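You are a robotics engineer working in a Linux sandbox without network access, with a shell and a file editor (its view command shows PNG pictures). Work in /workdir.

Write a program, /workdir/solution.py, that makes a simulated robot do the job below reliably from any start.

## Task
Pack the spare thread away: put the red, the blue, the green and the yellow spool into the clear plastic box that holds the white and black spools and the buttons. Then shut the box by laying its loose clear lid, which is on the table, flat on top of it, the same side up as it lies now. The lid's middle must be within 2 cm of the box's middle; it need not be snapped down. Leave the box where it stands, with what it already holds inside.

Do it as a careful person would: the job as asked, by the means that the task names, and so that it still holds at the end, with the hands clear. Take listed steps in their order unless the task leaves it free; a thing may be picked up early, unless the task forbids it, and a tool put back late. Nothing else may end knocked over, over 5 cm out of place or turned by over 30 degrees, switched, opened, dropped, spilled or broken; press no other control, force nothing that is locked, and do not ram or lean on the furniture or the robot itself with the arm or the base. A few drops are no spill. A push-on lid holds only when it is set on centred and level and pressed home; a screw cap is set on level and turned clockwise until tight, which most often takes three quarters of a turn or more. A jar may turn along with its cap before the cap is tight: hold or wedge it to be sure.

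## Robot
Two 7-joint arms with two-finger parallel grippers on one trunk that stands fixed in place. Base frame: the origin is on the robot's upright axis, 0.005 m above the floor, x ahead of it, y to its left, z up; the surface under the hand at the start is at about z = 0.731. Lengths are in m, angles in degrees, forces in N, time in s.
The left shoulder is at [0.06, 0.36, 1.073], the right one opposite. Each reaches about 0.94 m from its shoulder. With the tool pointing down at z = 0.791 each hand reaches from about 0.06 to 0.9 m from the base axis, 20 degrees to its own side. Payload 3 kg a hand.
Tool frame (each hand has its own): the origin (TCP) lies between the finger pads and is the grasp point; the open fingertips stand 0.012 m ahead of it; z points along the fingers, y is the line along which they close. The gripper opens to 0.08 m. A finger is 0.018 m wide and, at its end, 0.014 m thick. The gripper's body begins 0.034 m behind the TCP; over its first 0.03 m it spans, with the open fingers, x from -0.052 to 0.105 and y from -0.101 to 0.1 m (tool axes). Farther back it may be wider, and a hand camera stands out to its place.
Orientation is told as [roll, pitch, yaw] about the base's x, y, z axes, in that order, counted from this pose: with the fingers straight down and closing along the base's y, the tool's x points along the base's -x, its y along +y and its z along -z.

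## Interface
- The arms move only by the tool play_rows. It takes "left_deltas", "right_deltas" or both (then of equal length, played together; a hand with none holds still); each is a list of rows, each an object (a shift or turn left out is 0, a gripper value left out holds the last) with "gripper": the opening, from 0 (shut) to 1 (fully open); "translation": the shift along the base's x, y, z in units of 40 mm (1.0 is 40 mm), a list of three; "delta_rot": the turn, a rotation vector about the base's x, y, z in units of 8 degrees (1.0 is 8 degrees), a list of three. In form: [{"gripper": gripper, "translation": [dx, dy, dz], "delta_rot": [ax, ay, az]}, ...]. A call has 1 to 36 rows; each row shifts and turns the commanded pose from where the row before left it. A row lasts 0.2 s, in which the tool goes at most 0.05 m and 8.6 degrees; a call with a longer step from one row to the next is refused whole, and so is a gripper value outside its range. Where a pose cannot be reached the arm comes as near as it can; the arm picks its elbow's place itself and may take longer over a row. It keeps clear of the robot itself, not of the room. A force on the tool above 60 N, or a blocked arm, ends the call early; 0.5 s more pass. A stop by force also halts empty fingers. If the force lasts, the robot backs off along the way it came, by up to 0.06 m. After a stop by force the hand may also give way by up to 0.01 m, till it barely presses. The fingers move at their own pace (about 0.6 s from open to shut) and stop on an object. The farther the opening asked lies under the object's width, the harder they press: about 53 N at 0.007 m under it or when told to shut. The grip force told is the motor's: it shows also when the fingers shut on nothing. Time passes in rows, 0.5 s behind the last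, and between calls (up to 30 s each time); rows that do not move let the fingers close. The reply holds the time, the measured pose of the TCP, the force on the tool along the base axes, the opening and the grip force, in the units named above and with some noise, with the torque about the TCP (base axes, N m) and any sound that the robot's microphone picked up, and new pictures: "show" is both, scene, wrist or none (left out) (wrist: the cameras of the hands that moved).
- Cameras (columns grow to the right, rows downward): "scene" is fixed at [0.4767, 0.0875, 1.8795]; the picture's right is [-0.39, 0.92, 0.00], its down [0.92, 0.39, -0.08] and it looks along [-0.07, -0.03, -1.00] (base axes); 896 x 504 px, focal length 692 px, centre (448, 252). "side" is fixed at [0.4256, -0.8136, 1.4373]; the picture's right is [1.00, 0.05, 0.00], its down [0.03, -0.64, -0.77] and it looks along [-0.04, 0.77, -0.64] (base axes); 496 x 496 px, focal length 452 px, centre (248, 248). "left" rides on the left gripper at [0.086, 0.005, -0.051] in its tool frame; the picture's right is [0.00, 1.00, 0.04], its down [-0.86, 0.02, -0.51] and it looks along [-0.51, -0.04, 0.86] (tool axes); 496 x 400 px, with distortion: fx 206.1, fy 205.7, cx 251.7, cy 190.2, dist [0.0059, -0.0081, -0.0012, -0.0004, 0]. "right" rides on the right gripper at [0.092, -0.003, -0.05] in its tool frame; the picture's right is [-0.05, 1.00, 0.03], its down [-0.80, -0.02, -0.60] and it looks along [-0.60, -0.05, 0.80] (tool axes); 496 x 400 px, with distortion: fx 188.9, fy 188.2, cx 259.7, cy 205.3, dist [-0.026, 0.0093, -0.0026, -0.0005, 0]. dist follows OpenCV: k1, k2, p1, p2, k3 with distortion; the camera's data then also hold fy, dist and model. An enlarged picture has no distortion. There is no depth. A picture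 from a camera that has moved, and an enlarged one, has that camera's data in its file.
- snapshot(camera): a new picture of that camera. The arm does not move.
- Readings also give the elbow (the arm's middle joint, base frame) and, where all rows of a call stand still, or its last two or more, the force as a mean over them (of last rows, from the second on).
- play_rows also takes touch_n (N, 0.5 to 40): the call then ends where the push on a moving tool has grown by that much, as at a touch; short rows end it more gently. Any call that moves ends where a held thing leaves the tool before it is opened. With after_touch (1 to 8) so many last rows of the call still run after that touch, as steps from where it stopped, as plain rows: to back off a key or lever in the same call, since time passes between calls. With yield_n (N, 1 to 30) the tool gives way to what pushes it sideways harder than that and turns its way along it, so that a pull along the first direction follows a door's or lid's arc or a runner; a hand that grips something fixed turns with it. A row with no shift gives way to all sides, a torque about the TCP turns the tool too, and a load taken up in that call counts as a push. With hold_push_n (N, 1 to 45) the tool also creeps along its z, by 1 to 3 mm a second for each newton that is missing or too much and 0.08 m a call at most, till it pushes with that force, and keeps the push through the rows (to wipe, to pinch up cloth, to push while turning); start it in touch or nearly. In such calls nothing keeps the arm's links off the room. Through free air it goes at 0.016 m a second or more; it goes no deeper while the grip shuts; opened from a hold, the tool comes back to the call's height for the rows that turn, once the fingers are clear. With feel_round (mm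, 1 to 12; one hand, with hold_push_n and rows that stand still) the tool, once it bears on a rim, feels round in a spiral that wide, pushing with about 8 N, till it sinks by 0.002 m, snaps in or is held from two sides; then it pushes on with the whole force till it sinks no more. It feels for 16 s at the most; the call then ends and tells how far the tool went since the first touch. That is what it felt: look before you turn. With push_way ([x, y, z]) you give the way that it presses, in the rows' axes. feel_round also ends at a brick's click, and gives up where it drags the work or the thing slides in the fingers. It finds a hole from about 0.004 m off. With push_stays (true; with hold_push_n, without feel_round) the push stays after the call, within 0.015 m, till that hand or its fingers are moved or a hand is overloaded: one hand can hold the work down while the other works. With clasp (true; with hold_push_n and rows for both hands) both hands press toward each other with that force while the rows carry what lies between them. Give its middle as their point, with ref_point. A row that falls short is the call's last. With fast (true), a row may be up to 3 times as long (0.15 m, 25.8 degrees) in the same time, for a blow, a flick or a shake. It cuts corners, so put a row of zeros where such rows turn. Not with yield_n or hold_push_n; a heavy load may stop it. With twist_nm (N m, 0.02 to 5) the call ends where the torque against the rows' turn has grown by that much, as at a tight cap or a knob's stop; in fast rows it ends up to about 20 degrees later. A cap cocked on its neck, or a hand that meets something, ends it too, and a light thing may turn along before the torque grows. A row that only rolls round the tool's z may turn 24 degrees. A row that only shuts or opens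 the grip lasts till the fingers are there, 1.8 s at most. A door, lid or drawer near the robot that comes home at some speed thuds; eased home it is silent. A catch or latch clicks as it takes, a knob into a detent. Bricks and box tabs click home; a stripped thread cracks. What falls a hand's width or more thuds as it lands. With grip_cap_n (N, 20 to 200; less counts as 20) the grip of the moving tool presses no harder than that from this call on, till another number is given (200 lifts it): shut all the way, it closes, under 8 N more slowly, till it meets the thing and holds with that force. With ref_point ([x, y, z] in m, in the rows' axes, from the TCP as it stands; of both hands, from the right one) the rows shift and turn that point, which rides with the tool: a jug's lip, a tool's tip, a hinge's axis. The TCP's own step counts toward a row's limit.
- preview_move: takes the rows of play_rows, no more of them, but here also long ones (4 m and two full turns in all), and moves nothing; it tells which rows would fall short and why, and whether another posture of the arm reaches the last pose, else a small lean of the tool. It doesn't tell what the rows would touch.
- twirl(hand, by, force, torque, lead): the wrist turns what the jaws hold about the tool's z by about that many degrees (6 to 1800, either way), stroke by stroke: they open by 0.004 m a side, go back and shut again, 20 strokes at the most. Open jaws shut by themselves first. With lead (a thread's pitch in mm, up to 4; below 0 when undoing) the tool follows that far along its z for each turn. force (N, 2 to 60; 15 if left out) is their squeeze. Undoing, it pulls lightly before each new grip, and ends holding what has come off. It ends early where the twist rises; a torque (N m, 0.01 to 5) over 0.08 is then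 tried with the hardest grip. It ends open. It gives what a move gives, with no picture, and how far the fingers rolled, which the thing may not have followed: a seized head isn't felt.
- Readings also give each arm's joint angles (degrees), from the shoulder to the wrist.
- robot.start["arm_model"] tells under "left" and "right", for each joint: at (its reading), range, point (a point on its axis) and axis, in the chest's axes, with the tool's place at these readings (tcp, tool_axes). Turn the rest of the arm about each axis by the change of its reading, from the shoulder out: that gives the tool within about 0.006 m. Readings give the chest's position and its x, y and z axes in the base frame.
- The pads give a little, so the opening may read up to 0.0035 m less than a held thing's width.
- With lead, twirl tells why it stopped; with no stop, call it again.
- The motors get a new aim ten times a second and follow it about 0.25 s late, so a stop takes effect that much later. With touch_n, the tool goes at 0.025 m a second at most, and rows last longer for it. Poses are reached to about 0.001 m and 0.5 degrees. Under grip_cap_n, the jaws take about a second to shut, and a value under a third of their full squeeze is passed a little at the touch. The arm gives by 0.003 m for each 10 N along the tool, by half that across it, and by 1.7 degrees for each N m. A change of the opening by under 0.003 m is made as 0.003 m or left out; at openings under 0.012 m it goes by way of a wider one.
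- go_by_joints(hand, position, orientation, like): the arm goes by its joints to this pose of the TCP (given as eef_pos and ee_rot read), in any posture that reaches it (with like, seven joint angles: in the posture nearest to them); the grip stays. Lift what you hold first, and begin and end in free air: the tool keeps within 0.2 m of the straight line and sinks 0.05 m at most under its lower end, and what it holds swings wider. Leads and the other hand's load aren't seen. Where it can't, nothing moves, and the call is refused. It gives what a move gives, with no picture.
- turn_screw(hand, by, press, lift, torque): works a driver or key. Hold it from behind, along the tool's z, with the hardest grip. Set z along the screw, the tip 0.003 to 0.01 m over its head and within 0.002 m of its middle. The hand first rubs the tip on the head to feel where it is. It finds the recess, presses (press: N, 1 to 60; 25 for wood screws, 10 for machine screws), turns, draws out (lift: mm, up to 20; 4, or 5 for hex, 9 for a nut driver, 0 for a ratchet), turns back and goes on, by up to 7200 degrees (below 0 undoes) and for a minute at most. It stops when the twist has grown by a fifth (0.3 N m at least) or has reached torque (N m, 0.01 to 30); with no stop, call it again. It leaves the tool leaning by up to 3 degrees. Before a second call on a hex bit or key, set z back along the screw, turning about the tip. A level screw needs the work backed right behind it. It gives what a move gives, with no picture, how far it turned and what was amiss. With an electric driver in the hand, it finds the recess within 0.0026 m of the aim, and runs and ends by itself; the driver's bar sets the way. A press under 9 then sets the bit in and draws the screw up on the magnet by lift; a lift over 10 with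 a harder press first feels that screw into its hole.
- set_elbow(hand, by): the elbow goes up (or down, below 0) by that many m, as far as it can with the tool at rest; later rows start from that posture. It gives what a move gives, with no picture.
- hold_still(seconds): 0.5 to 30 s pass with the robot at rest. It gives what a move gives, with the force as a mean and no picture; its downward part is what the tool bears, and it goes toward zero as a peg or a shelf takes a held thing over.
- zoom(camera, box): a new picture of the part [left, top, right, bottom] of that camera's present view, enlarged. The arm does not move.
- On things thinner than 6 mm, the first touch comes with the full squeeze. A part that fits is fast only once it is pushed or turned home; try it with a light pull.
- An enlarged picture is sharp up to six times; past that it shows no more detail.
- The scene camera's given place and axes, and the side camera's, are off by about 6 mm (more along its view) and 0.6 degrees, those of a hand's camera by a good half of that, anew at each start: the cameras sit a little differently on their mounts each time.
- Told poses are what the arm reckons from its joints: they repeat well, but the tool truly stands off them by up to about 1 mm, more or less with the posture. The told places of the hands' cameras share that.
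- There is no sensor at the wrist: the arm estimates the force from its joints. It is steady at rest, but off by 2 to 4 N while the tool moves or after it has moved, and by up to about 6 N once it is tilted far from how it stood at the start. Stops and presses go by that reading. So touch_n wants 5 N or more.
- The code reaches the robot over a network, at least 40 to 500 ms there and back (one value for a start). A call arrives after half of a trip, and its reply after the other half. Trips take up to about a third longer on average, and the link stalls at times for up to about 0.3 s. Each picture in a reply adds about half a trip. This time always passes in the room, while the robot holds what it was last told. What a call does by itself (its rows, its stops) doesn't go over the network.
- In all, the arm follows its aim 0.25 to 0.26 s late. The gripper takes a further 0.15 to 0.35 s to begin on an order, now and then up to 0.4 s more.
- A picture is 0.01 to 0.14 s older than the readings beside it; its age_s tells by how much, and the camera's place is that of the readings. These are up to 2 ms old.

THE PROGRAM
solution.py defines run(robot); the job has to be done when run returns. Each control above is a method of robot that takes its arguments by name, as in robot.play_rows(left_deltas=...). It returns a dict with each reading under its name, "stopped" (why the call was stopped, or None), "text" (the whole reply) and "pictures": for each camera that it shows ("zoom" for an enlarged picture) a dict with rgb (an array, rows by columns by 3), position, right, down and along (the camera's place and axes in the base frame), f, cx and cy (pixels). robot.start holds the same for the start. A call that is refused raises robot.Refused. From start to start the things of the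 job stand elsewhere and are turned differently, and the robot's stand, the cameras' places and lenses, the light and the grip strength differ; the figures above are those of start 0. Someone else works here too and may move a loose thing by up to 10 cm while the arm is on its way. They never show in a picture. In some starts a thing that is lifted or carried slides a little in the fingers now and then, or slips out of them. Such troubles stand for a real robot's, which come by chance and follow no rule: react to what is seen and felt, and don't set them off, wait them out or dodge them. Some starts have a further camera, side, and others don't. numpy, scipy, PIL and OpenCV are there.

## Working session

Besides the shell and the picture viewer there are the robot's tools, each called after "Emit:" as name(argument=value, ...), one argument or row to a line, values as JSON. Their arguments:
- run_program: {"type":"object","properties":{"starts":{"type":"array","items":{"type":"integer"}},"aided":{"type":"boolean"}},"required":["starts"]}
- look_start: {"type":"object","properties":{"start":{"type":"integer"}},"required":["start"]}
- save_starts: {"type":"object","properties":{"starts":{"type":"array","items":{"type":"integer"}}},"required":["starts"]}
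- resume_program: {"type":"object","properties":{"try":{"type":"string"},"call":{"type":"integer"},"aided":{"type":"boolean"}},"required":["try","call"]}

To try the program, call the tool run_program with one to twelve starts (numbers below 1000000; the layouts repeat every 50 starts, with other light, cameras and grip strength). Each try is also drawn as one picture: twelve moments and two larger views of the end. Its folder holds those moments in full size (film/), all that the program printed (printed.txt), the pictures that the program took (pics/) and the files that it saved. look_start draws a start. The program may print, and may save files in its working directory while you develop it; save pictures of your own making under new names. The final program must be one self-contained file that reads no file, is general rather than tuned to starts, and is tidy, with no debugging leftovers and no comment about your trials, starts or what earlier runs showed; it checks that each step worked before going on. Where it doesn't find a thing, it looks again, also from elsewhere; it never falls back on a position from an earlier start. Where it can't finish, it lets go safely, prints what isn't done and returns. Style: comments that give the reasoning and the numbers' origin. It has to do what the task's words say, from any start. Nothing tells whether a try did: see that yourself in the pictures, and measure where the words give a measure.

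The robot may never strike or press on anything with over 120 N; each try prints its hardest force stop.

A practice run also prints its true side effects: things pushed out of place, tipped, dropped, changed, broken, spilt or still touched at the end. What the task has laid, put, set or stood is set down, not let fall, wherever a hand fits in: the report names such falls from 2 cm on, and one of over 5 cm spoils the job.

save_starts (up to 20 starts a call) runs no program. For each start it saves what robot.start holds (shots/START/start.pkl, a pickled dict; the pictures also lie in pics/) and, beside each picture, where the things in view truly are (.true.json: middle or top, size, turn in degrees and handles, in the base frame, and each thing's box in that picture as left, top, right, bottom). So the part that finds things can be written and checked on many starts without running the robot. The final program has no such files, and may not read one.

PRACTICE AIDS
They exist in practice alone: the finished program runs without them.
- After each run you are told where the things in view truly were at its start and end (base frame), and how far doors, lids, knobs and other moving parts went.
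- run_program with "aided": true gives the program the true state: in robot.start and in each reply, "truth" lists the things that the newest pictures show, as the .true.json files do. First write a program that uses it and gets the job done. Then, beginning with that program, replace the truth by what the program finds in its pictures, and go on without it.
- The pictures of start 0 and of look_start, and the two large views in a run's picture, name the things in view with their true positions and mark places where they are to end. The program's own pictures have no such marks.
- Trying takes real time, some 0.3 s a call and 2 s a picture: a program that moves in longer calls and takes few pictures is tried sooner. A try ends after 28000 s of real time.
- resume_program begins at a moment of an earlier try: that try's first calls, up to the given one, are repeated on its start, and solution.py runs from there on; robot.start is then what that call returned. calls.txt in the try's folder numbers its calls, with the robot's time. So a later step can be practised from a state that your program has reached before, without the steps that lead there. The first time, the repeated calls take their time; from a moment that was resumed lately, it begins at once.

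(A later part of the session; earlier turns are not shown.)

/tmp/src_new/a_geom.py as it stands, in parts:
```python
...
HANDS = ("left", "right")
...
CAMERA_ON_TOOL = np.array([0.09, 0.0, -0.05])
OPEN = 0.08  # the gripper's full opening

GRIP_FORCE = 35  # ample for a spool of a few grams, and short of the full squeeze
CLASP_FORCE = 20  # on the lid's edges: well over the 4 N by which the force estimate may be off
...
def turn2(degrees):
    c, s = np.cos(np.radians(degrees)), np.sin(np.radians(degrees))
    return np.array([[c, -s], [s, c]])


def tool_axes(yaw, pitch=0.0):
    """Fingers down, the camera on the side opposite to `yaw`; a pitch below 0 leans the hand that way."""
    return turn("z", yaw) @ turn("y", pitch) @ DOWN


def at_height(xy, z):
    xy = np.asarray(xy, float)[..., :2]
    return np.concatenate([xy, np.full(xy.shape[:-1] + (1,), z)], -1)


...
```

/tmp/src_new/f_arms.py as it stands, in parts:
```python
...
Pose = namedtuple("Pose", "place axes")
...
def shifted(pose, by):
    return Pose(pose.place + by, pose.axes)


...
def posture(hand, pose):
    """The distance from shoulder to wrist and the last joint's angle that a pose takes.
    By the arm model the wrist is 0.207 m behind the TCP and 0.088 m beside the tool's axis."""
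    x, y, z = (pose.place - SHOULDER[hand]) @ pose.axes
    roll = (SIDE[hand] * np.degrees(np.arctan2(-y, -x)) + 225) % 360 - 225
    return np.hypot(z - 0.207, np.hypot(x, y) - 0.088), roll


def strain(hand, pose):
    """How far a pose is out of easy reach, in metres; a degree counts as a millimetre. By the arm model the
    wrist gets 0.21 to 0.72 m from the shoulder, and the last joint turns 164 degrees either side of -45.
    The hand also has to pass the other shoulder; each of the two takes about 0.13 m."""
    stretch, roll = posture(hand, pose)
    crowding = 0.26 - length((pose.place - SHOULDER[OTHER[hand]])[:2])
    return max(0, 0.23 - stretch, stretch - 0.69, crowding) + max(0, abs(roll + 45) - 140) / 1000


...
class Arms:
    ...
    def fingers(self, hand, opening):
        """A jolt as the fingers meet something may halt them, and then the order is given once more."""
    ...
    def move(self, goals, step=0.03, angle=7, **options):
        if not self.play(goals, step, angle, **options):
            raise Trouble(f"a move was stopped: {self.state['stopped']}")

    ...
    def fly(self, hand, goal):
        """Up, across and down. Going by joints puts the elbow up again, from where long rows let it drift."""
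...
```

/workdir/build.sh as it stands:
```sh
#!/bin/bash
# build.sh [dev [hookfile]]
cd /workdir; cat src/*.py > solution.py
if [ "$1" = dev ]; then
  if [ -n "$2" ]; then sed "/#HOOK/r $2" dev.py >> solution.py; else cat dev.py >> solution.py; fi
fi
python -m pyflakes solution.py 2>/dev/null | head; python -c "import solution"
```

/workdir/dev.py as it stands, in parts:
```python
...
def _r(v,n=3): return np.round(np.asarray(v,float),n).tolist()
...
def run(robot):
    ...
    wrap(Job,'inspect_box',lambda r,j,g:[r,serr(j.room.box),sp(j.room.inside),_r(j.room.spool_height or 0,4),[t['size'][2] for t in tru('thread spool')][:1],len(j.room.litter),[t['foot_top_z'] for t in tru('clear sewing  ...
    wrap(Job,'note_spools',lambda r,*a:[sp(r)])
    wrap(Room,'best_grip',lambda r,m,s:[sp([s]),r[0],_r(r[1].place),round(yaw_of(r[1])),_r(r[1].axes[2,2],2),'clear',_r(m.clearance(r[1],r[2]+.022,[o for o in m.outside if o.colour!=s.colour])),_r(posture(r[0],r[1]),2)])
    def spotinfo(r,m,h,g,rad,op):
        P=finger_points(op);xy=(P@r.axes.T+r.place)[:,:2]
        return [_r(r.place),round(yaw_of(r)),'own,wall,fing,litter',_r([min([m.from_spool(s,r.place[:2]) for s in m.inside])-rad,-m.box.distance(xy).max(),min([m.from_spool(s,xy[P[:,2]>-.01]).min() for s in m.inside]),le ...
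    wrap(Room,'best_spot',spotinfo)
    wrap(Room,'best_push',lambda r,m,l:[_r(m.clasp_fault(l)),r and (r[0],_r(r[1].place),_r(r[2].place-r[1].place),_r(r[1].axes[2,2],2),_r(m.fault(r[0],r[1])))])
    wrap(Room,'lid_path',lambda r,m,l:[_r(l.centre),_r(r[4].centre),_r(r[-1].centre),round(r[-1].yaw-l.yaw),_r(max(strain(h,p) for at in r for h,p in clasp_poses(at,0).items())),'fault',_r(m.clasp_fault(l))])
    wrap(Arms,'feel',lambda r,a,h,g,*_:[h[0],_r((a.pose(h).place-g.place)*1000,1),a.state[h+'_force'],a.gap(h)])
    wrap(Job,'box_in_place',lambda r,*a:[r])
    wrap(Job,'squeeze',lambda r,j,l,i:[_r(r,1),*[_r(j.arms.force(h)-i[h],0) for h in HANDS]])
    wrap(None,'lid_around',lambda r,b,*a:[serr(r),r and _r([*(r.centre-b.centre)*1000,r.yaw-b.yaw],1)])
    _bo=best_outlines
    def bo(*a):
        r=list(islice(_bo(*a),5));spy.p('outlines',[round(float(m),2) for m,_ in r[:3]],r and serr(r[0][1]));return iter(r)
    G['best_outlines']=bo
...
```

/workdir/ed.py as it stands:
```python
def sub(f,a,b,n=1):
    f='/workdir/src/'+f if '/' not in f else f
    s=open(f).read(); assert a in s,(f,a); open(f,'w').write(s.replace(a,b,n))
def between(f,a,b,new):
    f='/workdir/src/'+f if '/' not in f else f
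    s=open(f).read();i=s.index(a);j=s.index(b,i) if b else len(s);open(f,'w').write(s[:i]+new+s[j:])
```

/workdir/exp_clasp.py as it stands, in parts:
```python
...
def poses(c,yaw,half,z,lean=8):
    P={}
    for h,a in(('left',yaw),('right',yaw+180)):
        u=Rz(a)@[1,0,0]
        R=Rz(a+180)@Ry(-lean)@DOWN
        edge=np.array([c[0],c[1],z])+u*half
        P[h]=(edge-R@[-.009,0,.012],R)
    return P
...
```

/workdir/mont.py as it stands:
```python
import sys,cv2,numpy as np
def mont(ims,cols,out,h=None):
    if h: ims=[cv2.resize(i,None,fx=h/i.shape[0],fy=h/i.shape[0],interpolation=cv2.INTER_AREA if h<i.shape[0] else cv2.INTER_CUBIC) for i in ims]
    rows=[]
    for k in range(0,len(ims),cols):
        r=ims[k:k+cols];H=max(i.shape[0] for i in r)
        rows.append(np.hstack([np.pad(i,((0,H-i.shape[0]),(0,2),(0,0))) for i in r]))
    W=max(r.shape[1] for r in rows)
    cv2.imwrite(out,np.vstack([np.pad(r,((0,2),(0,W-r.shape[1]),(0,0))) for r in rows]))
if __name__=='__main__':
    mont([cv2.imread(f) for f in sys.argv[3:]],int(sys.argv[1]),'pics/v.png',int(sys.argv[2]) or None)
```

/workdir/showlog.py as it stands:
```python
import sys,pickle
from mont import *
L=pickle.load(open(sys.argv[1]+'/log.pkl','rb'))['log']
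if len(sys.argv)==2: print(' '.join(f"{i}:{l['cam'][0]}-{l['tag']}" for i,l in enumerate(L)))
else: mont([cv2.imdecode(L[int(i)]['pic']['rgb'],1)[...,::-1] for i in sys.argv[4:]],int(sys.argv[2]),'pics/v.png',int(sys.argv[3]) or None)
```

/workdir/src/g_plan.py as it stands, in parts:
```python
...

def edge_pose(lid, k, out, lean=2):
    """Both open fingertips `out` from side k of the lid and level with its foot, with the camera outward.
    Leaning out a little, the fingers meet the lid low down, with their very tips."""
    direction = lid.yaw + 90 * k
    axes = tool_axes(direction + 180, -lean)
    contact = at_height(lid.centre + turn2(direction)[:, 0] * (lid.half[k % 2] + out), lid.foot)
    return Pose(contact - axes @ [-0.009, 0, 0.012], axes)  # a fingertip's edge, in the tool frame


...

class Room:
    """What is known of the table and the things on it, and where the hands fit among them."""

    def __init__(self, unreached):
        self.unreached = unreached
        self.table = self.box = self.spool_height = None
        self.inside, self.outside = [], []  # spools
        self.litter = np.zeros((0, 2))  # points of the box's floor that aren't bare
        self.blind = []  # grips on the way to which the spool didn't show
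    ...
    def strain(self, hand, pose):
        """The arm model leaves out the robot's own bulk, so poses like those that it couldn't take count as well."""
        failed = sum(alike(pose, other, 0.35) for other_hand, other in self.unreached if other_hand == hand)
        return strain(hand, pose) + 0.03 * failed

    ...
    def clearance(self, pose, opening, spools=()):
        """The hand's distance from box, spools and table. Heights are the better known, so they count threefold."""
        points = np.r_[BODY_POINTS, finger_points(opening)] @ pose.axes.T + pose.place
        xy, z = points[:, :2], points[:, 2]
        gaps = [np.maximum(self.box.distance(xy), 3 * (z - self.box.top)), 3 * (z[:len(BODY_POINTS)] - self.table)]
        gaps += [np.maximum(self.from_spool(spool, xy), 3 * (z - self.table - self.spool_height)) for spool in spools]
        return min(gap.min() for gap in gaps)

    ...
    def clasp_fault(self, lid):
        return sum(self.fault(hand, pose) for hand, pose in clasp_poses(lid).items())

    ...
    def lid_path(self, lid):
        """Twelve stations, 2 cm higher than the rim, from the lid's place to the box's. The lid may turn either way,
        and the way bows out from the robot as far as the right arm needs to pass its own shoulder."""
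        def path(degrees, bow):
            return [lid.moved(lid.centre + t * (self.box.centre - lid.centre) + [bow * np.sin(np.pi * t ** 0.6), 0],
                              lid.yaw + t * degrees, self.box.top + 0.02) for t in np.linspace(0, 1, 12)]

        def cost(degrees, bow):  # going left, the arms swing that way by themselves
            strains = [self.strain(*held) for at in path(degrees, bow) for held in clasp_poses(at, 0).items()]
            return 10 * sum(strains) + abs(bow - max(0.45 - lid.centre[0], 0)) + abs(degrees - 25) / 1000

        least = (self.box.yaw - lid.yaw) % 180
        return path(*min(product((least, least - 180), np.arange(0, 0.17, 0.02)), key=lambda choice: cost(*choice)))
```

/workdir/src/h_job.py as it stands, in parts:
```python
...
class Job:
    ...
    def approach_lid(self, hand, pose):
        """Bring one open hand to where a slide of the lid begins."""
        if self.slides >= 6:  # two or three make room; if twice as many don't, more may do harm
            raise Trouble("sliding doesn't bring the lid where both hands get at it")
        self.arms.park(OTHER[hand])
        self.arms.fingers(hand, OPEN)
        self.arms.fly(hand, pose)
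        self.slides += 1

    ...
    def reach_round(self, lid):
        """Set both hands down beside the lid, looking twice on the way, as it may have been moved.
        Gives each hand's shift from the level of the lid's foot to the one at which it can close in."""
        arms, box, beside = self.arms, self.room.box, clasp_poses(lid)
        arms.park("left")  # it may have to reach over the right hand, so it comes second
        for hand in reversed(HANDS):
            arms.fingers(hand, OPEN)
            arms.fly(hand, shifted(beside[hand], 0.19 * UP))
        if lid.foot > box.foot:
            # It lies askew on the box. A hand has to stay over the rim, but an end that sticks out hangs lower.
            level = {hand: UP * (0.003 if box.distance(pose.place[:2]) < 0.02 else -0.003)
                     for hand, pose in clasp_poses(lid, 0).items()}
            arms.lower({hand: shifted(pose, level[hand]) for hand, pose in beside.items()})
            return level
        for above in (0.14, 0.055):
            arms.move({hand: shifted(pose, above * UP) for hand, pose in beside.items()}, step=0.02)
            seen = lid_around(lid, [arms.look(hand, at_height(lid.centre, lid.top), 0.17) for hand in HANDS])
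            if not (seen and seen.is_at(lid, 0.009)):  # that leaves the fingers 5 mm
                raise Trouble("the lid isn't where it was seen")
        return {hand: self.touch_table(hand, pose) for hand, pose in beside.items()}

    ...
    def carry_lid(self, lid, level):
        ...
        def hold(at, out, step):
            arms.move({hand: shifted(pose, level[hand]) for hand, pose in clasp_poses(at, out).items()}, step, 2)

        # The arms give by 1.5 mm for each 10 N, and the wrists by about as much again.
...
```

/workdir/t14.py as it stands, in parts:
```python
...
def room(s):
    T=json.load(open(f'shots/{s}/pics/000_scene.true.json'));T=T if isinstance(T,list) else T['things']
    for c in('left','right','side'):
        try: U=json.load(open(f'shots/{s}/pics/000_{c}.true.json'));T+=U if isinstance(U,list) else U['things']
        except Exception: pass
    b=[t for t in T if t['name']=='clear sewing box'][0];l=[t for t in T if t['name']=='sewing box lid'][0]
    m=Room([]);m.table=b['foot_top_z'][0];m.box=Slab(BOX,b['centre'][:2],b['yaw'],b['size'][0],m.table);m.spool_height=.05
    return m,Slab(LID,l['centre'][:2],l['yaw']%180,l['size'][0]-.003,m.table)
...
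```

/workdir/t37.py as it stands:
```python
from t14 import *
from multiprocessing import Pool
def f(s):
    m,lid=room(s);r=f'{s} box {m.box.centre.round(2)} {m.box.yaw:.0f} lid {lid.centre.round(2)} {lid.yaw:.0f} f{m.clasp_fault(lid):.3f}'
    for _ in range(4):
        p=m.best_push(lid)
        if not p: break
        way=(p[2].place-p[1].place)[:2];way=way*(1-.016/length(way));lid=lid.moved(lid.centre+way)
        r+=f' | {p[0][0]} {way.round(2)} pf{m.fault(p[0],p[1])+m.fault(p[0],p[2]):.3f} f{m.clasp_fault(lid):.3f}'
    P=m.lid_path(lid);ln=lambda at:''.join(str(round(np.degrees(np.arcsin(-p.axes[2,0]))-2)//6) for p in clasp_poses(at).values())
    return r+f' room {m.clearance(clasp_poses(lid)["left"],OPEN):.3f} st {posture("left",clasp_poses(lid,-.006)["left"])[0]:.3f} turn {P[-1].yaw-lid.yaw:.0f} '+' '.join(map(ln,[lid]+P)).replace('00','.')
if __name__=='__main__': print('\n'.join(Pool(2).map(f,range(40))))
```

```bash
cd /workdir && python - <<'E'
from ed import *
between('g_plan.py','def edge_pose','class Room','''def edge_pose(lid, k, out, lean=2, aside=0.0):
    """The fingertips `out` from side k of the lid, `aside` from its middle and level with its foot, camera outward.
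    Leaning out a little, the fingers meet the lid low down, with their very tips."""
    direction = lid.yaw + 90 * k
    axes = tool_axes(direction + 180, -lean)
    contact = at_height(lid.centre + turn2(direction) @ [lid.half[k % 2] + out, aside], lid.foot)
    return Pose(contact - axes @ [-0.009, 0, 0.012], axes)  # a fingertip's edge, in the tool frame


def is_far(lid):
    """Whether the left arm has to stretch for a lid that lies on the right."""
    return posture("left", edge_pose(lid, 0, 0))[0] > EASY_REACH


def clasp_poses(lid, far, out=0.014):
    """The hands at the lid's short sides. They come down 14 mm out, which a look beforehand makes sure is enough.
    For a `far` lid the left hand gains 6 cm of reach: it leans out till its fingers meet the lid's edge halfway up,
    and it shuts them and moves to where the nearer one would be."""
    left = edge_pose(lid, 0, out, 14, OPEN / 2) if far else edge_pose(lid, 0, out)
    return {"left": left, "right": edge_pose(lid, 2, out)}


''')
sub('g_plan.py','clasp_poses(lid).items())','clasp_poses(lid, is_far(lid)).items())')
sub('g_plan.py','''            strains = [self.strain(*held) for at in path(degrees, bow) for held in clasp_poses(at, 0).items()]
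''','''            strains = [self.strain(*held) for at in path(degrees, bow) for held in clasp_poses(at, far, 0).items()]
''')
sub('g_plan.py','''        least = (self.box.yaw - lid.yaw) % 180
''','''        far, least = is_far(lid), (self.box.yaw - lid.yaw) % 180
''')
sub('a_geom.py','''OPEN = 0.08  # the gripper's full opening
''','''OPEN = 0.08  # the gripper's full opening
EASY_REACH = 0.69  # from shoulder to wrist: 3 cm short of the straight arm
''')
sub('f_arms.py','stretch - 0.69,','stretch - EASY_REACH,')
sub('h_job.py','''        arms, box, beside = self.arms, self.room.box, clasp_poses(lid)
''','''        arms, box, far = self.arms, self.room.box, is_far(lid)
        beside = clasp_poses(lid, far)
''')
sub('h_job.py','''            arms.fingers(hand, OPEN)
            arms.fly(hand, shifted(beside[hand]''','''            arms.fingers(hand, 0 if far and hand == "left" else OPEN)
            arms.fly(hand, shifted(beside[hand]''')
sub('h_job.py','clasp_poses(lid, 0).items()}','clasp_poses(lid, far, 0).items()}')
sub('h_job.py','''            arms.move({hand: shifted(pose, level[hand]) for hand, pose in clasp_poses(at, out).items()}, step, 2)
''','''            poses = clasp_poses(at, is_far(lid), out)
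            arms.move({hand: shifted(poses[hand], level[hand]) for hand in HANDS}, step, 2)
''')
sub('./dev.py','clasp_poses(at,0)','clasp_poses(at,is_far(l),0)')
sub('./dev.py',"'fault',_r(m.clasp_fault(l))]","'fault',_r(m.clasp_fault(l)),'far',is_far(l)]")
between('./t37.py','    P=m.lid_path','if __name__','''    P=m.lid_path(lid);F=is_far(lid)
    return r+f' room {m.clearance(clasp_poses(lid,F)["left"],OPEN):.3f} st {posture("left",clasp_poses(lid,F,-.006)["left"])[0]:.3f} turn {P[-1].yaw-lid.yaw:.0f} {"FAR"*int(F)} pathstrain {max(strain(h,p) for at in P for h,p in clasp_poses(at,F,0).items()):.3f}'
''')
E
python t37.py | grep -E "FAR|\||strain 0.0(0[1-9]|[1-9])"; cat hook_lid.py; cat sm.py
```

```text
1 box [ 0.48 -0.06] 78 lid [ 0.41 -0.4 ] 86 f0.028 | r [-0.   -0.05] pf0.000 f0.000 room 0.014 st 0.680 turn -8  pathstrain 0.000
3 box [0.42 0.03] -9 lid [ 0.33 -0.35] 86 f0.019 | l [-0.   -0.04] pf0.000 f0.000 room 0.085 st 0.593 turn 85  pathstrain 0.000
4 box [0.49 0.1 ] -94 lid [ 0.35 -0.37] 86 f0.000 room 0.125 st 0.608 turn 0  pathstrain 0.002
6 box [ 0.41 -0.02] -122 lid [ 0.34 -0.33] 86 f0.059 | r [ 0.04 -0.  ] pf0.000 f0.046 | r [-0.01 -0.08] pf0.000 f0.000 room 0.008 st 0.641 turn -28  pathstrain 0.000
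8 box [ 0.43 -0.07] 7 lid [ 0.38 -0.36] 91 f0.030 | r [ 0.   -0.05] pf0.000 f0.000 room 0.010 st 0.649 turn 96  pathstrain 0.000
11 box [ 0.55 -0.04] 6 lid [ 0.5  -0.36] 94 f0.011 | r [ 0.   -0.02] pf0.000 f0.000 room 0.013 st 0.683 turn 92  pathstrain 0.000
17 box [0.47 0.01] -61 lid [ 0.47 -0.28] 96 f0.044 | r [ 0.01 -0.08] pf0.000 f0.000 room 0.006 st 0.656 turn 23  pathstrain 0.000
18 box [0.67 0.08] -87 lid [ 0.58 -0.44] 93 f0.000 room 0.090 st 0.707 turn 0 FAR pathstrain 0.007
20 box [0.51 0.01] 84 lid [ 0.44 -0.3 ] 88 f0.026 | r [-0.   -0.05] pf0.001 f0.000 room 0.014 st 0.629 turn -4  pathstrain 0.000
21 box [ 0.51 -0.1 ] -85 lid [ 0.42 -0.39] 88 f0.012 | r [-0.   -0.05] pf0.000 f0.000 room 0.037 st 0.645 turn 7 FAR pathstrain 0.000
27 box [0.55 0.02] 99 lid [ 0.46 -0.26] 93 f0.013 | r [ 0.   -0.02] pf0.001 f0.000 room 0.013 st 0.589 turn 6  pathstrain 0.000
31 box [ 0.55 -0.06] 109 lid [ 0.47 -0.44] 94 f0.000 room 0.038 st 0.643 turn 15 FAR pathstrain 0.000
32 box [ 0.55 -0.08] 81 lid [ 0.56 -0.47] 95 f0.003 room 0.003 st 0.707 turn -14 FAR pathstrain 0.008
    def quick(j):
        a,m=j.arms,j.room;a.park(*HANDS);a.look('scene');b=tru('clear sewing box')[0]
        m.table=b['foot_top_z'][0];a.free_air=m.table+.2;m.box=Slab(BOX,b['centre'][:2],b['yaw'],b['size'][0],m.table);m.spool_height=.05
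    def lidtruth(j):
        j.arms.park(*HANDS);j.arms.look('scene');t=tru('sewing box lid')[0]
        return Slab(LID,t['centre'][:2],t['yaw']%180,t['size'][0]-.002,j.room.table)
    Job.survey=quick;Job.pack_spools=lambda j:None;Job.find_lid=lidtruth
    def lidinfo(r,j,l,i):
        a=j.arms;T=spy.r.snapshot(camera='left')['truth'];t=[t for t in T if t['name']=='sewing box lid']
        P=clasp_poses(l,0)
        return [t and (_r((t[0]['centre']-at_height(l.centre,l.foot+.0045))*1000,0),round((t[0]['yaw']-l.yaw+90)%180-90),t[0]['tilt'])]+[(_r((a.pose(h).place-P[h].place)@P[h].axes*1000,1),_r(Rotation.from_matrix(P[h].axes.T@a.pose(h).axes).as_rotvec(degrees=True),1)) for h in HANDS]
    wrap(Job,'squeeze',lidinfo)
import sys,re,glob
for d in sorted(sum([glob.glob(f'/workdir/runs/{a}*') for a in sys.argv[1:]],[])):
    T=open(d+'/log.txt').read().split('\n')
    g=lambda k:[l.split(k,1)[1].strip() for l in T if k in l]
    sq=[float(x.split()[0]) for x in g('] squeeze')]
    cal=g('calibrate')[-1];ag=eval(cal.split(' ',1)[1])
    ib=[max(map(abs,eval(re.search(r'\[.*?\]',x).group())[:2])) for x in g('inspect_box') if x.startswith('True') and 'err' in x]
    sp=[eval(x.split('litter')[1]) for x in g('best_spot')]
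    print(d[14:],'cal',sum(ag[:8]),sum(ag[8:]),'box',max(ib,default=-1),''.join(x[0] for x in g('inspect_box')),'inplace',''.join(x[0] for x in g('box_in_place')),
      'grip',min([float(x.split('clear ')[1].split()[0]) for x in g('best_grip')],default=9),'spot',[min(c) for c in zip(*sp)],'sq',sq and (min(sq[2:],default=0),max(sq)),'push',sum('None' not in x for x in g('best_push')),'lid',[x[x.rfind('['):] for x in g('lid_around')][-1:],'match',min([float(re.search(r'outlines \[([0-9.]*)',T[i-1]).group(1) or 0) for i,l in enumerate(T) if 'inspect_box True' in l or '] find_lid' in l]),*[x[:90] for x in g('TEXT')][:3])
```

```bash
cd /workdir && echo '    Room.missing=lambda m:[]' > hook_lidonly.py && ./build.sh dev hook_lidonly.py
```

```text
(no output)
```

Emit:
run_program(
  starts=[32,82,68,71,81,67],
  aided=true,
)

```text
start 32: the program ran to its end; ended at 206 s after 105 calls; force stops 0; side effects: none; picture: runs/032_start32/film.png
truly, at the start (base frame, m): thread spool middle [0.474, 0.449, 0.832], turned -163.0 degrees; clear sewing box middle [0.548, -0.08, 0.847], turned 81.0 degrees; thread spool middle [0.515, 0.102, 0.832], turned -38.0 degrees; thread spool middle [0.623, 0.444, 0.832], turned 39.0 degrees; thread spool middle [0.579, 0.246, 0.832], turned -112.0 degrees; sewing box lid middle [0.556, -0.466, 0.812], turned -85.0 degrees; thread spool middle [0.578, -0.128, 0.837], turned 81.0 degrees; thread spool middle [0.527, -0.077, 0.837], turned 81.0 degrees; coat button middle [0.545, 0.004, 0.813], turned 81.0 degrees; coat button middle [0.587, -0.038, 0.813], turned 81.0 degrees; coat button middle [0.54, -0.03, 0.813], turned 81.0 degrees; coat button middle [0.593, -0.003, 0.813], turned 81.0 degrees
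truly, at the end (base frame, m): thread spool middle [0.474, 0.449, 0.832], turned -163.0 degrees; clear sewing box middle [0.548, -0.08, 0.847], turned 81.0 degrees; thread spool middle [0.515, 0.102, 0.832], turned -38.0 degrees; thread spool middle [0.623, 0.444, 0.832], turned 39.0 degrees; thread spool middle [0.579, 0.246, 0.832], turned -112.0 degrees; sewing box lid middle [0.544, -0.079, 0.889], turned -98.0 degrees; pen middle [0.059, 0.906, 1.015], turned 5.0 degrees
truly, parts that move: multimeter dial turns from 0 (shut) to 100 (open) degrees: 0 at the start, 0 to 0 on the way, 0 at the end

start 82: the program ran to its end; ended at 411 s after 189 calls; force stops 0; side effects: none; picture: runs/032_start82/film.png
truly, at the start (base frame, m): thread spool middle [0.474, 0.449, 0.832], turned -163.0 degrees; clear sewing box middle [0.548, -0.08, 0.847], turned 81.0 degrees; thread spool middle [0.515, 0.102, 0.832], turned -38.0 degrees; thread spool middle [0.623, 0.444, 0.832], turned 39.0 degrees; thread spool middle [0.579, 0.246, 0.832], turned -112.0 degrees; sewing box lid middle [0.556, -0.466, 0.812], turned -85.0 degrees; thread spool middle [0.578, -0.128, 0.837], turned 81.0 degrees; thread spool middle [0.527, -0.077, 0.837], turned 81.0 degrees; coat button middle [0.587, -0.038, 0.813], turned 81.0 degrees; coat button middle [0.54, -0.03, 0.813], turned 81.0 degrees; coat button middle [0.593, -0.003, 0.813], turned 81.0 degrees; coat button middle [0.545, 0.004, 0.813], turned 81.0 degrees; small steel dish middle [0.834, -0.152, 0.822], turned -89.0 degrees; cleaning brush middle [0.836, -0.06, 0.816], turned 20.0 degrees
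truly, at the end (base frame, m): thread spool middle [0.474, 0.449, 0.832], turned -163.0 degrees; clear sewing box middle [0.548, -0.081, 0.847], turned 81.0 degrees; thread spool middle [0.515, 0.102, 0.832], turned -38.0 degrees; thread spool middle [0.623, 0.444, 0.832], turned 39.0 degrees; thread spool middle [0.579, 0.246, 0.832], turned -112.0 degrees; sewing box lid middle [0.546, -0.081, 0.89], turned -99.0 degrees
truly, parts that move: multimeter dial turns from 0 (shut) to 100 (open) degrees: 0 at the start, 0 to 0 on the way, 0 at the end
Looking again: the box doesn't show under the lid

start 68: the program ran to its end; ended at 226 s after 109 calls; force stops 0; side effects: none; picture: runs/032_start68/film.png
truly, at the start (base frame, m): thread spool middle [0.53, 0.124, 0.823], turned 70.0 degrees; clear sewing box middle [0.673, 0.083, 0.834], turned -87.0 degrees; thread spool middle [0.546, 0.389, 0.823], turned -172.0 degrees; thread spool middle [0.561, 0.446, 0.823], turned 27.0 degrees; thread spool middle [0.662, 0.378, 0.823], turned -68.0 degrees; sewing box lid middle [0.581, -0.441, 0.8], turned -87.0 degrees; coat button middle [0.645, 0.0, 0.801], turned -87.0 degrees; coat button middle [0.643, 0.034, 0.801], turned -87.0 degrees; coat button middle [0.692, 0.002, 0.801], turned -87.0 degrees; thread spool middle [0.693, 0.083, 0.828], turned -87.0 degrees; thread spool middle [0.634, 0.122, 0.828], turned -87.0 degrees; coat button middle [0.69, 0.037, 0.801], turned -87.0 degrees
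truly, at the end (base frame, m): thread spool middle [0.53, 0.124, 0.823], turned 70.0 degrees; clear sewing box middle [0.672, 0.086, 0.834], turned -88.0 degrees; thread spool middle [0.546, 0.389, 0.823], turned -172.0 degrees; thread spool middle [0.561, 0.446, 0.823], turned 27.0 degrees; thread spool middle [0.662, 0.378, 0.823], turned -68.0 degrees; sewing box lid middle [0.668, 0.086, 0.875], turned -88.0 degrees
truly, parts that move: multimeter dial turns from 0 (shut) to 100 (open) degrees: 0 at the start, 0 to 0 on the way, 0 at the end

start 71: the program ran to its end; ended at 229 s after 127 calls; force stops 0; side effects: none; picture: runs/032_start71/film.png
truly, at the start (base frame, m): thread spool middle [0.412, 0.357, 0.76], turned -101.0 degrees; clear sewing box middle [0.51, -0.098, 0.772], turned -85.0 degrees; thread spool middle [0.432, 0.144, 0.76], turned 29.0 degrees; thread spool middle [0.408, 0.241, 0.76], turned 119.0 degrees; thread spool middle [0.561, 0.39, 0.76], turned -114.0 degrees; sewing box lid middle [0.42, -0.393, 0.74], turned -92.0 degrees; lid middle [0.894, -0.129, 0.85], turned -89.0 degrees; thread spool middle [0.53, -0.096, 0.763], turned -85.0 degrees; small steel dish middle [0.752, -0.139, 0.749], turned -105.0 degrees; cleaning brush middle [0.708, -0.046, 0.743], turned 8.0 degrees; coat button middle [0.528, -0.14, 0.741], turned -85.0 degrees; coat button middle [0.531, -0.172, 0.741], turned -85.0 degrees; cross-head screwdriver middle [0.748, 0.002, 0.741], turned -2.0 degrees; thread spool middle [0.473, -0.062, 0.763], turned -85.0 degrees; star screwdriver middle [0.731, 0.029, 0.741], turned -1.0 degrees; black test lead plug middle [0.699, -0.33, 0.772], turned -92.0 degrees
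truly, at the end (base frame, m): thread spool middle [0.412, 0.357, 0.76], turned -101.0 degrees; clear sewing box middle [0.51, -0.097, 0.772], turned -85.0 degrees; thread spool middle [0.432, 0.144, 0.76], turned 29.0 degrees; thread spool middle [0.408, 0.241, 0.76], turned 119.0 degrees; thread spool middle [0.561, 0.39, 0.76], turned -114.0 degrees; sewing box lid middle [0.508, -0.098, 0.811], turned -85.0 degrees
truly, parts that move: multimeter dial turns from 0 (shut) to 100 (open) degrees: 0 at the start, 0 to 0 on the way, 0 at the end; kitchen scale tare button slides from 0 (shut) to 2 (open) mm: -0 at the start, -0 to -0 on the way, -0 at the end

start 81: the program ran to its end; ended at 191 s after 111 calls; force stops 0; side effects: none; picture: runs/032_start81/film.png
truly, at the start (base frame, m): thread spool middle [0.384, 0.095, 0.823], turned 100.0 degrees; clear sewing box middle [0.546, -0.065, 0.834], turned 109.0 degrees; thread spool middle [0.543, 0.291, 0.823], turned -103.0 degrees; thread spool middle [0.608, 0.332, 0.823], turned -38.0 degrees; thread spool middle [0.383, 0.291, 0.823], turned 56.0 degrees; sewing box lid middle [0.469, -0.438, 0.8], turned -86.0 degrees; thread spool middle [0.594, -0.093, 0.827], turned 109.0 degrees; thread spool middle [0.526, -0.072, 0.827], turned 109.0 degrees; coat button middle [0.516, -0.026, 0.801], turned 109.0 degrees; coat button middle [0.561, -0.011, 0.801], turned 109.0 degrees; coat button middle [0.505, 0.006, 0.801], turned 109.0 degrees; coat button middle [0.55, 0.021, 0.801], turned 109.0 degrees; small steel dish middle [0.751, -0.125, 0.81], turned -73.0 degrees; cleaning brush middle [0.765, -0.05, 0.804], turned 4.0 degrees; cross-head screwdriver middle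 [0.759, -0.007, 0.8], turned -6.0 degrees; black test lead plug middle [0.758, -0.34, 0.834], turned -86.0 degrees
truly, at the end (base frame, m): thread spool middle [0.384, 0.095, 0.823], turned 100.0 degrees; clear sewing box middle [0.546, -0.065, 0.834], turned 109.0 degrees; thread spool middle [0.543, 0.291, 0.823], turned -103.0 degrees; thread spool middle [0.608, 0.332, 0.823], turned -38.0 degrees; thread spool middle [0.383, 0.291, 0.823], turned 56.0 degrees; sewing box lid middle [0.543, -0.066, 0.876], turned -71.0 degrees
truly, parts that move: kitchen scale tare button slides from 0 (shut) to 2 (open) mm: -0 at the start, -0 to -0 on the way, -0 at the end; multimeter dial turns from 0 (shut) to 100 (open) degrees: 0 at the start, 0 to 0 on the way, 0 at the end

start 67: the program ran to its end; ended at 430 s after 209 calls; force stops 0; side effects: none; picture: runs/032_start67/film.png
truly, at the start (base frame, m): thread spool middle [0.386, 0.238, 0.735], turned 41.0 degrees; clear sewing box middle [0.471, 0.012, 0.747], turned -61.0 degrees; thread spool middle [0.533, 0.342, 0.735], turned -57.0 degrees; thread spool middle [0.501, 0.402, 0.735], turned -83.0 degrees; thread spool middle [0.455, 0.537, 0.735], turned 26.0 degrees; sewing box lid middle [0.471, -0.278, 0.717], turned -84.0 degrees; small steel dish middle [0.736, -0.001, 0.726], turned -63.0 degrees; black test lead plug middle [0.729, -0.182, 0.747], turned -84.0 degrees; lid middle [0.904, 0.018, 0.823], turned -63.0 degrees; scrap circuit board middle [0.66, 0.375, 0.717], turned -103.0 degrees; scrap tray middle [0.672, 0.425, 0.726], turned -103.0 degrees; thread spool middle [0.487, 0.021, 0.739], turned -61.0 degrees; scrap circuit board middle [0.672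, 0.426, 0.717], turned -103.0 degrees; coat button middle [0.519, -0.045, 0.718], turned -61.0 degrees; black test lead middle [0.77, -0.093, 0.718]; red test lead plug middle [0.732, -0.211, 0.747], turned -84.0 degrees
truly, at the end (base frame, m): thread spool middle [0.386, 0.238, 0.735], turned 41.0 degrees; clear sewing box middle [0.47, 0.012, 0.747], turned -61.0 degrees; thread spool middle [0.533, 0.342, 0.735], turned -57.0 degrees; thread spool middle [0.501, 0.402, 0.735], turned -83.0 degrees; thread spool middle [0.455, 0.537, 0.735], turned 26.0 degrees; sewing box lid middle [0.47, 0.012, 0.783], turned -61.0 degrees; pen middle [0.004, 0.893, 0.895], turned -20.0 degrees
truly, parts that move: multimeter dial turns from 0 (shut) to 100 (open) degrees: 0 at the start, 0 to 0 on the way, 0 at the end; kitchen scale tare button slides from 0 (shut) to 2 (open) mm: -0 at the start, -0 to -0 on the way, -0 at the end
Looking again: the box doesn't show under the lid
```

```bash
cd /workdir && python sm.py 032 | cut -c1-230; grep -E "best_push|lid_path|find_lid|feel|lid_around|squeeze|box_in_place" runs/032_start68/log.txt | cut -c1-160; grep -B1 -E "lid_around" runs/032_start{32,82,71,81}/log.txt | cut -c10-150 | grep -v '^$'; grep box_in_place runs/032_start{82,67}/log.txt
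```

```text
032_start32 cal 718 415 box 0.4 T inplace T grip 9 spot [] sq (17.7, 23.1) push 0 lid ['[-4.0, 2.0, 2.0]'] match 0.95
032_start67 cal 792 512 box 0.6 TT inplace FFFFFT grip 9 spot [] sq (10.3, 23.6) push 1 lid ['[0.0, -0.0, 0.0]'] match 0.98
032_start68 cal 348 601 box 0.8 T inplace FT grip 9 spot [] sq (15.4, 21.3) push 0 lid ['[-4.0, 2.0, 0.0]'] match 0.95
032_start71 cal 491 306 box 0.5 T inplace FT grip 9 spot [] sq (17.0, 21.0) push 1 lid ['[-2.0, 0.0, 0.0]'] match 0.98
032_start81 cal 927 757 box 0.8 T inplace FFT grip 9 spot [] sq (17.2, 23.2) push 0 lid ['[-2.0, 0.0, 0.0]'] match 0.97
032_start82 cal 605 424 box 1.0 TT inplace FFFFFF grip 9 spot [] sq (14.2, 22.0) push 0 lid ['[-2.0, 0.0, 0.0]'] match 0.98
55|110.5 [19] find_lid ('err', [-0.1, -0.5, -0.6, -3.4])
55|110.5 [19] best_push 0.001 None
66|130.4 [21] lid_around ('err', [-0.1, 1.5, -0.6, -3.4]) [0.0, 2.0, 0.0]
71|136.9 [23] lid_around ('err', [-0.1, 1.5, -0.6, -3.4]) [0.0, 2.0, 0.0]
73|148.7 [23] feel l [-0.4, -0.0, 4.3] [-2.0, 0.4, -0.8] 0.0005
76|159.8 [23] feel r [-0.0, 0.5, 4.1] [0.1, 1.3, -0.9] 0.0799
79|165.2 [23] squeeze 12.9 [-1.0, 13.0, 3.0] [-0.0, -13.0, 1.0]
80|166.3 [23] squeeze 15.8 [-1.0, 16.0, 2.0] [-0.0, -16.0, 1.0]
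81|167.3 [23] squeeze 17.6 [-1.0, 18.0, 3.0] [-1.0, -18.0, 1.0]
82|168.5 [23] squeeze 21.3 [-1.0, 21.0, 4.0] [-0.0, -22.0, 0.0]
82|168.5 [23] lid_path [0.581, -0.441] [0.614, -0.251] [0.672, 0.082] 0 0.008 fault 0.001 far True
83|172.2 [23] squeeze 18.4 [-1.0, 18.0, -0.0] [1.0, -19.0, -2.0]
84|174.4 [23] squeeze 19.5 [0.0, 19.0, -0.0] [2.0, -20.0, 1.0]
85|176.7 [23] squeeze 18.7 [1.0, 17.0, -1.0] [0.0, -20.0, -2.0]
86|179.0 [23] squeeze 18.0 [-1.0, 18.0, 1.0] [2.0, -18.0, -1.0]
87|181.3 [23] squeeze 18.3 [-0.0, 18.0, -1.0] [0.0, -18.0, 1.0]
88|183.6 [23] squeeze 17.9 [-1.0, 16.0, -0.0] [-0.0, -19.0, 0.0]
89|185.9 [23] squeeze 16.5 [-0.0, 15.0, -1.0] [-1.0, -18.0, 0.0]
90|188.2 [23] squeeze 16.1 [1.0, 16.0, -1.0] [0.0, -16.0, -1.0]
91|190.4 [23] squeeze 16.1 [0.0, 14.0, -1.0] [0.0, -18.0, 0.0]
92|192.7 [23] squeeze 17.0 [1.0, 16.0, -1.0] [-1.0, -19.0, -1.0]
93|195.0 [23] squeeze 16.3 [0.0, 14.0, 0.0] [-0.0, -19.0, 0.0]
94|197.3 [23] squeeze 15.4 [-1.0, 14.0, -1.0] [-2.0, -17.0, 0.0]
95|197.3 [24] box_in_place False
97|199.3 [25] box_in_place True
108|220.0 [27] lid_around ('err', [0.2, 0.3, 0.5, -3.9]) [-4.0, 2.0, 0.0]
start32/log.txt-64|119.4 outlines [0.83, 0.38, 0.38] ('err', [-1.5, 2.1, -0.2, -2.3])
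start32/log.txt:64|119.4 [21] lid_around ('err', [-1.5, 2.1, -0.2, -2.3]) [-2.0, 2.0, 0.0]
start32/log.txt-69|125.0 outlines [0.64, 0.34, 0.27] ('err', [-3.5, 0.1, -2.2, -2.3])
start32/log.txt:69|125.0 [23] lid_around ('err', [-3.5, 0.1, -2.2, -2.3]) [-4.0, 0.0, -2.0]
start32/log.txt-104|199.6 outlines [0.92, 0.38, 0.33] ('err', [0.1, 1.4, 0.8, -5.8])
start32/log.txt:104|199.6 [26] lid_around ('err', [0.1, 1.4, 0.8, -5.8]) [-4.0, 2.0, 2.0]
start82/log.txt-64|131.7 outlines [0.93, 0.43, 0.37] ('err', [0.5, 0.5, -0.3, -2.3])
start82/log.txt:64|131.7 [21] lid_around ('err', [0.5, 0.5, -0.3, -2.3]) [0.0, 0.0, 0.0]
start82/log.txt-69|138.4 outlines [0.63, 0.35, 0.24] ('err', [-3.5, -1.5, -0.3, -2.3])
start82/log.txt:69|138.4 [23] lid_around ('err', [-3.5, -1.5, -0.3, -2.3]) [-4.0, -2.0, 0.0]
start82/log.txt-119|252.9 outlines [] []
start82/log.txt:119|252.9 [28] lid_around None None
start82/log.txt-144|312.2 outlines [0.93, 0.42, 0.4] ('err', [-0.7, 0.4, 0.3, -2.3])
start82/log.txt:144|312.2 [36] lid_around ('err', [-0.7, 0.4, 0.3, -2.3]) [-2.0, 0.0, 0.0]
start82/log.txt-149|319.5 outlines [0.63, 0.36, 0.24] ('err', [-2.7, -1.6, 0.3, -2.3])
start82/log.txt:149|319.5 [38] lid_around ('err', [-2.7, -1.6, 0.3, -2.3]) [-4.0, -2.0, 0.0]
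start82/log.txt-188|404.2 outlines [0.98, 0.35, 0.35] ('err', [0.0, 0.3, -0.1, -2.6])
start82/log.txt:188|404.2 [43] lid_around ('err', [0.0, 0.3, -0.1, -2.6]) [-2.0, 0.0, 0.0]
start71/log.txt-84|150.6 outlines [0.93, 0.43, 0.36] ('err', [0.6, 1.3, -0.3, -1.4])
start71/log.txt:84|150.6 [24] lid_around ('err', [0.6, 1.3, -0.3, -1.4]) [0.0, 2.0, 0.0]
start71/log.txt-89|155.8 outlines [0.73, 0.35, 0.25] ('err', [0.6, 1.3, -0.3, -1.4])
start71/log.txt:89|155.8 [26] lid_around ('err', [0.6, 1.3, -0.3, -1.4]) [0.0, 2.0, 0.0]
start71/log.txt-126|222.7 outlines [0.99, 0.36, 0.35] ('err', [0.5, 0.3, -0.4, -2.6])
start71/log.txt:126|222.7 [30] lid_around ('err', [0.5, 0.3, -0.4, -2.6]) [-2.0, 0.0, 0.0]
start81/log.txt-66|111.8 outlines [0.92, 0.41, 0.4] ('err', [-0.5, -0.0, -0.2, -1.7])
start81/log.txt:66|111.8 [21] lid_around ('err', [-0.5, -0.0, -0.2, -1.7]) [0.0, 0.0, 0.0]
start81/log.txt-71|116.5 outlines [0.71, 0.35, 0.27] ('err', [-0.5, -0.0, 1.8, -1.7])
start81/log.txt:71|116.5 [23] lid_around ('err', [-0.5, -0.0, 1.8, -1.7]) [0.0, 0.0, 2.0]
start81/log.txt-110|185.1 outlines [0.94, 0.39, 0.35] ('err', [0.7, 0.2, -0.3, -2.7])
start81/log.txt:110|185.1 [28] lid_around ('err', [0.7, 0.2, -0.3, -2.7]) [-2.0, 0.0, 0.0]
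runs/032_start82/log.txt:93|198.2 [24] box_in_place False
runs/032_start82/log.txt:95|200.3 [25] box_in_place False
runs/032_start82/log.txt:97|202.4 [26] box_in_place False
runs/032_start82/log.txt:173|379.5 [39] box_in_place False
runs/032_start82/log.txt:175|381.6 [40] box_in_place False
runs/032_start82/log.txt:177|383.7 [41] box_in_place False
runs/032_start67/log.txt:112|232.4 [27] box_in_place False
runs/032_start67/log.txt:114|234.2 [28] box_in_place False
runs/032_start67/log.txt:116|236.0 [29] box_in_place False
runs/032_start67/log.txt:193|400.4 [42] box_in_place False
runs/032_start67/log.txt:195|402.2 [43] box_in_place False
runs/032_start67/log.txt:197|404.0 [44] box_in_place True
```

```bash
cd /workdir && python showlog.py runs/032_start82 4 300 20 21 22 23 >/dev/null; for d in runs/026*; do grep -B1 -E "lid_around" $d/log.txt | grep -o "outlines \[[0-9.]*" | cut -d[ -f2 | tr '\n' ' '; echo -n "| "; done
```

```text
0.92 0.76 0.97 | 0.9 0.78 0.98 | 0.89 0.77 0.96 | 0.91 0.86 0.98 | 0.85 0.8 0.98 | 0.9 0.86 0.99 | 0.87 0.79 0.99 | 0.9 0.83 0.95 | 0.92 0.9 0.99 | 0.91 0.9 0.99 | 
```

View /workdir/pics/v.png

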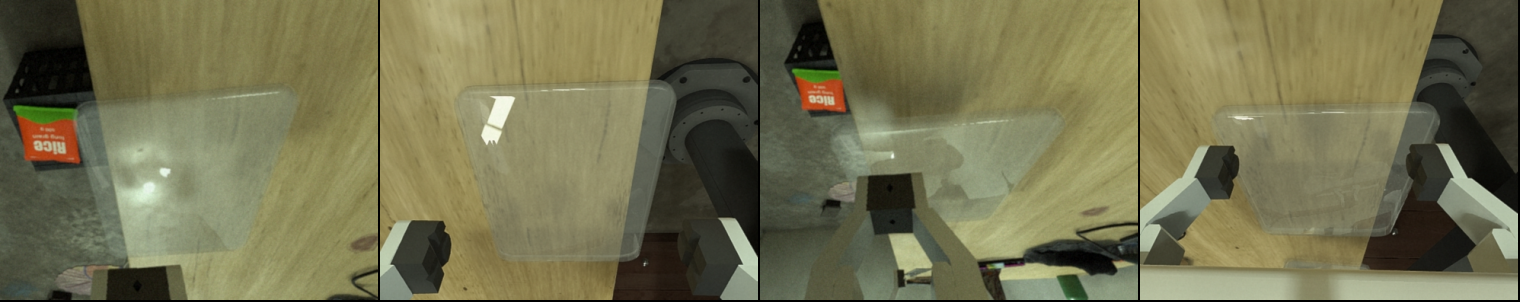

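```bash
cd /workdir && python - <<'E'
from ed import *
sub('h_job.py','''        for above in (0.14, 0.055):
''','''        for above in (0.14, 0.085 if far else 0.055):  # leaning out takes the left camera 3 cm lower
''')
E
./build.sh dev; awk 'length>120{print FILENAME": "FNR}' src/*.py
```

```text
src/e_spools.py: 43
```

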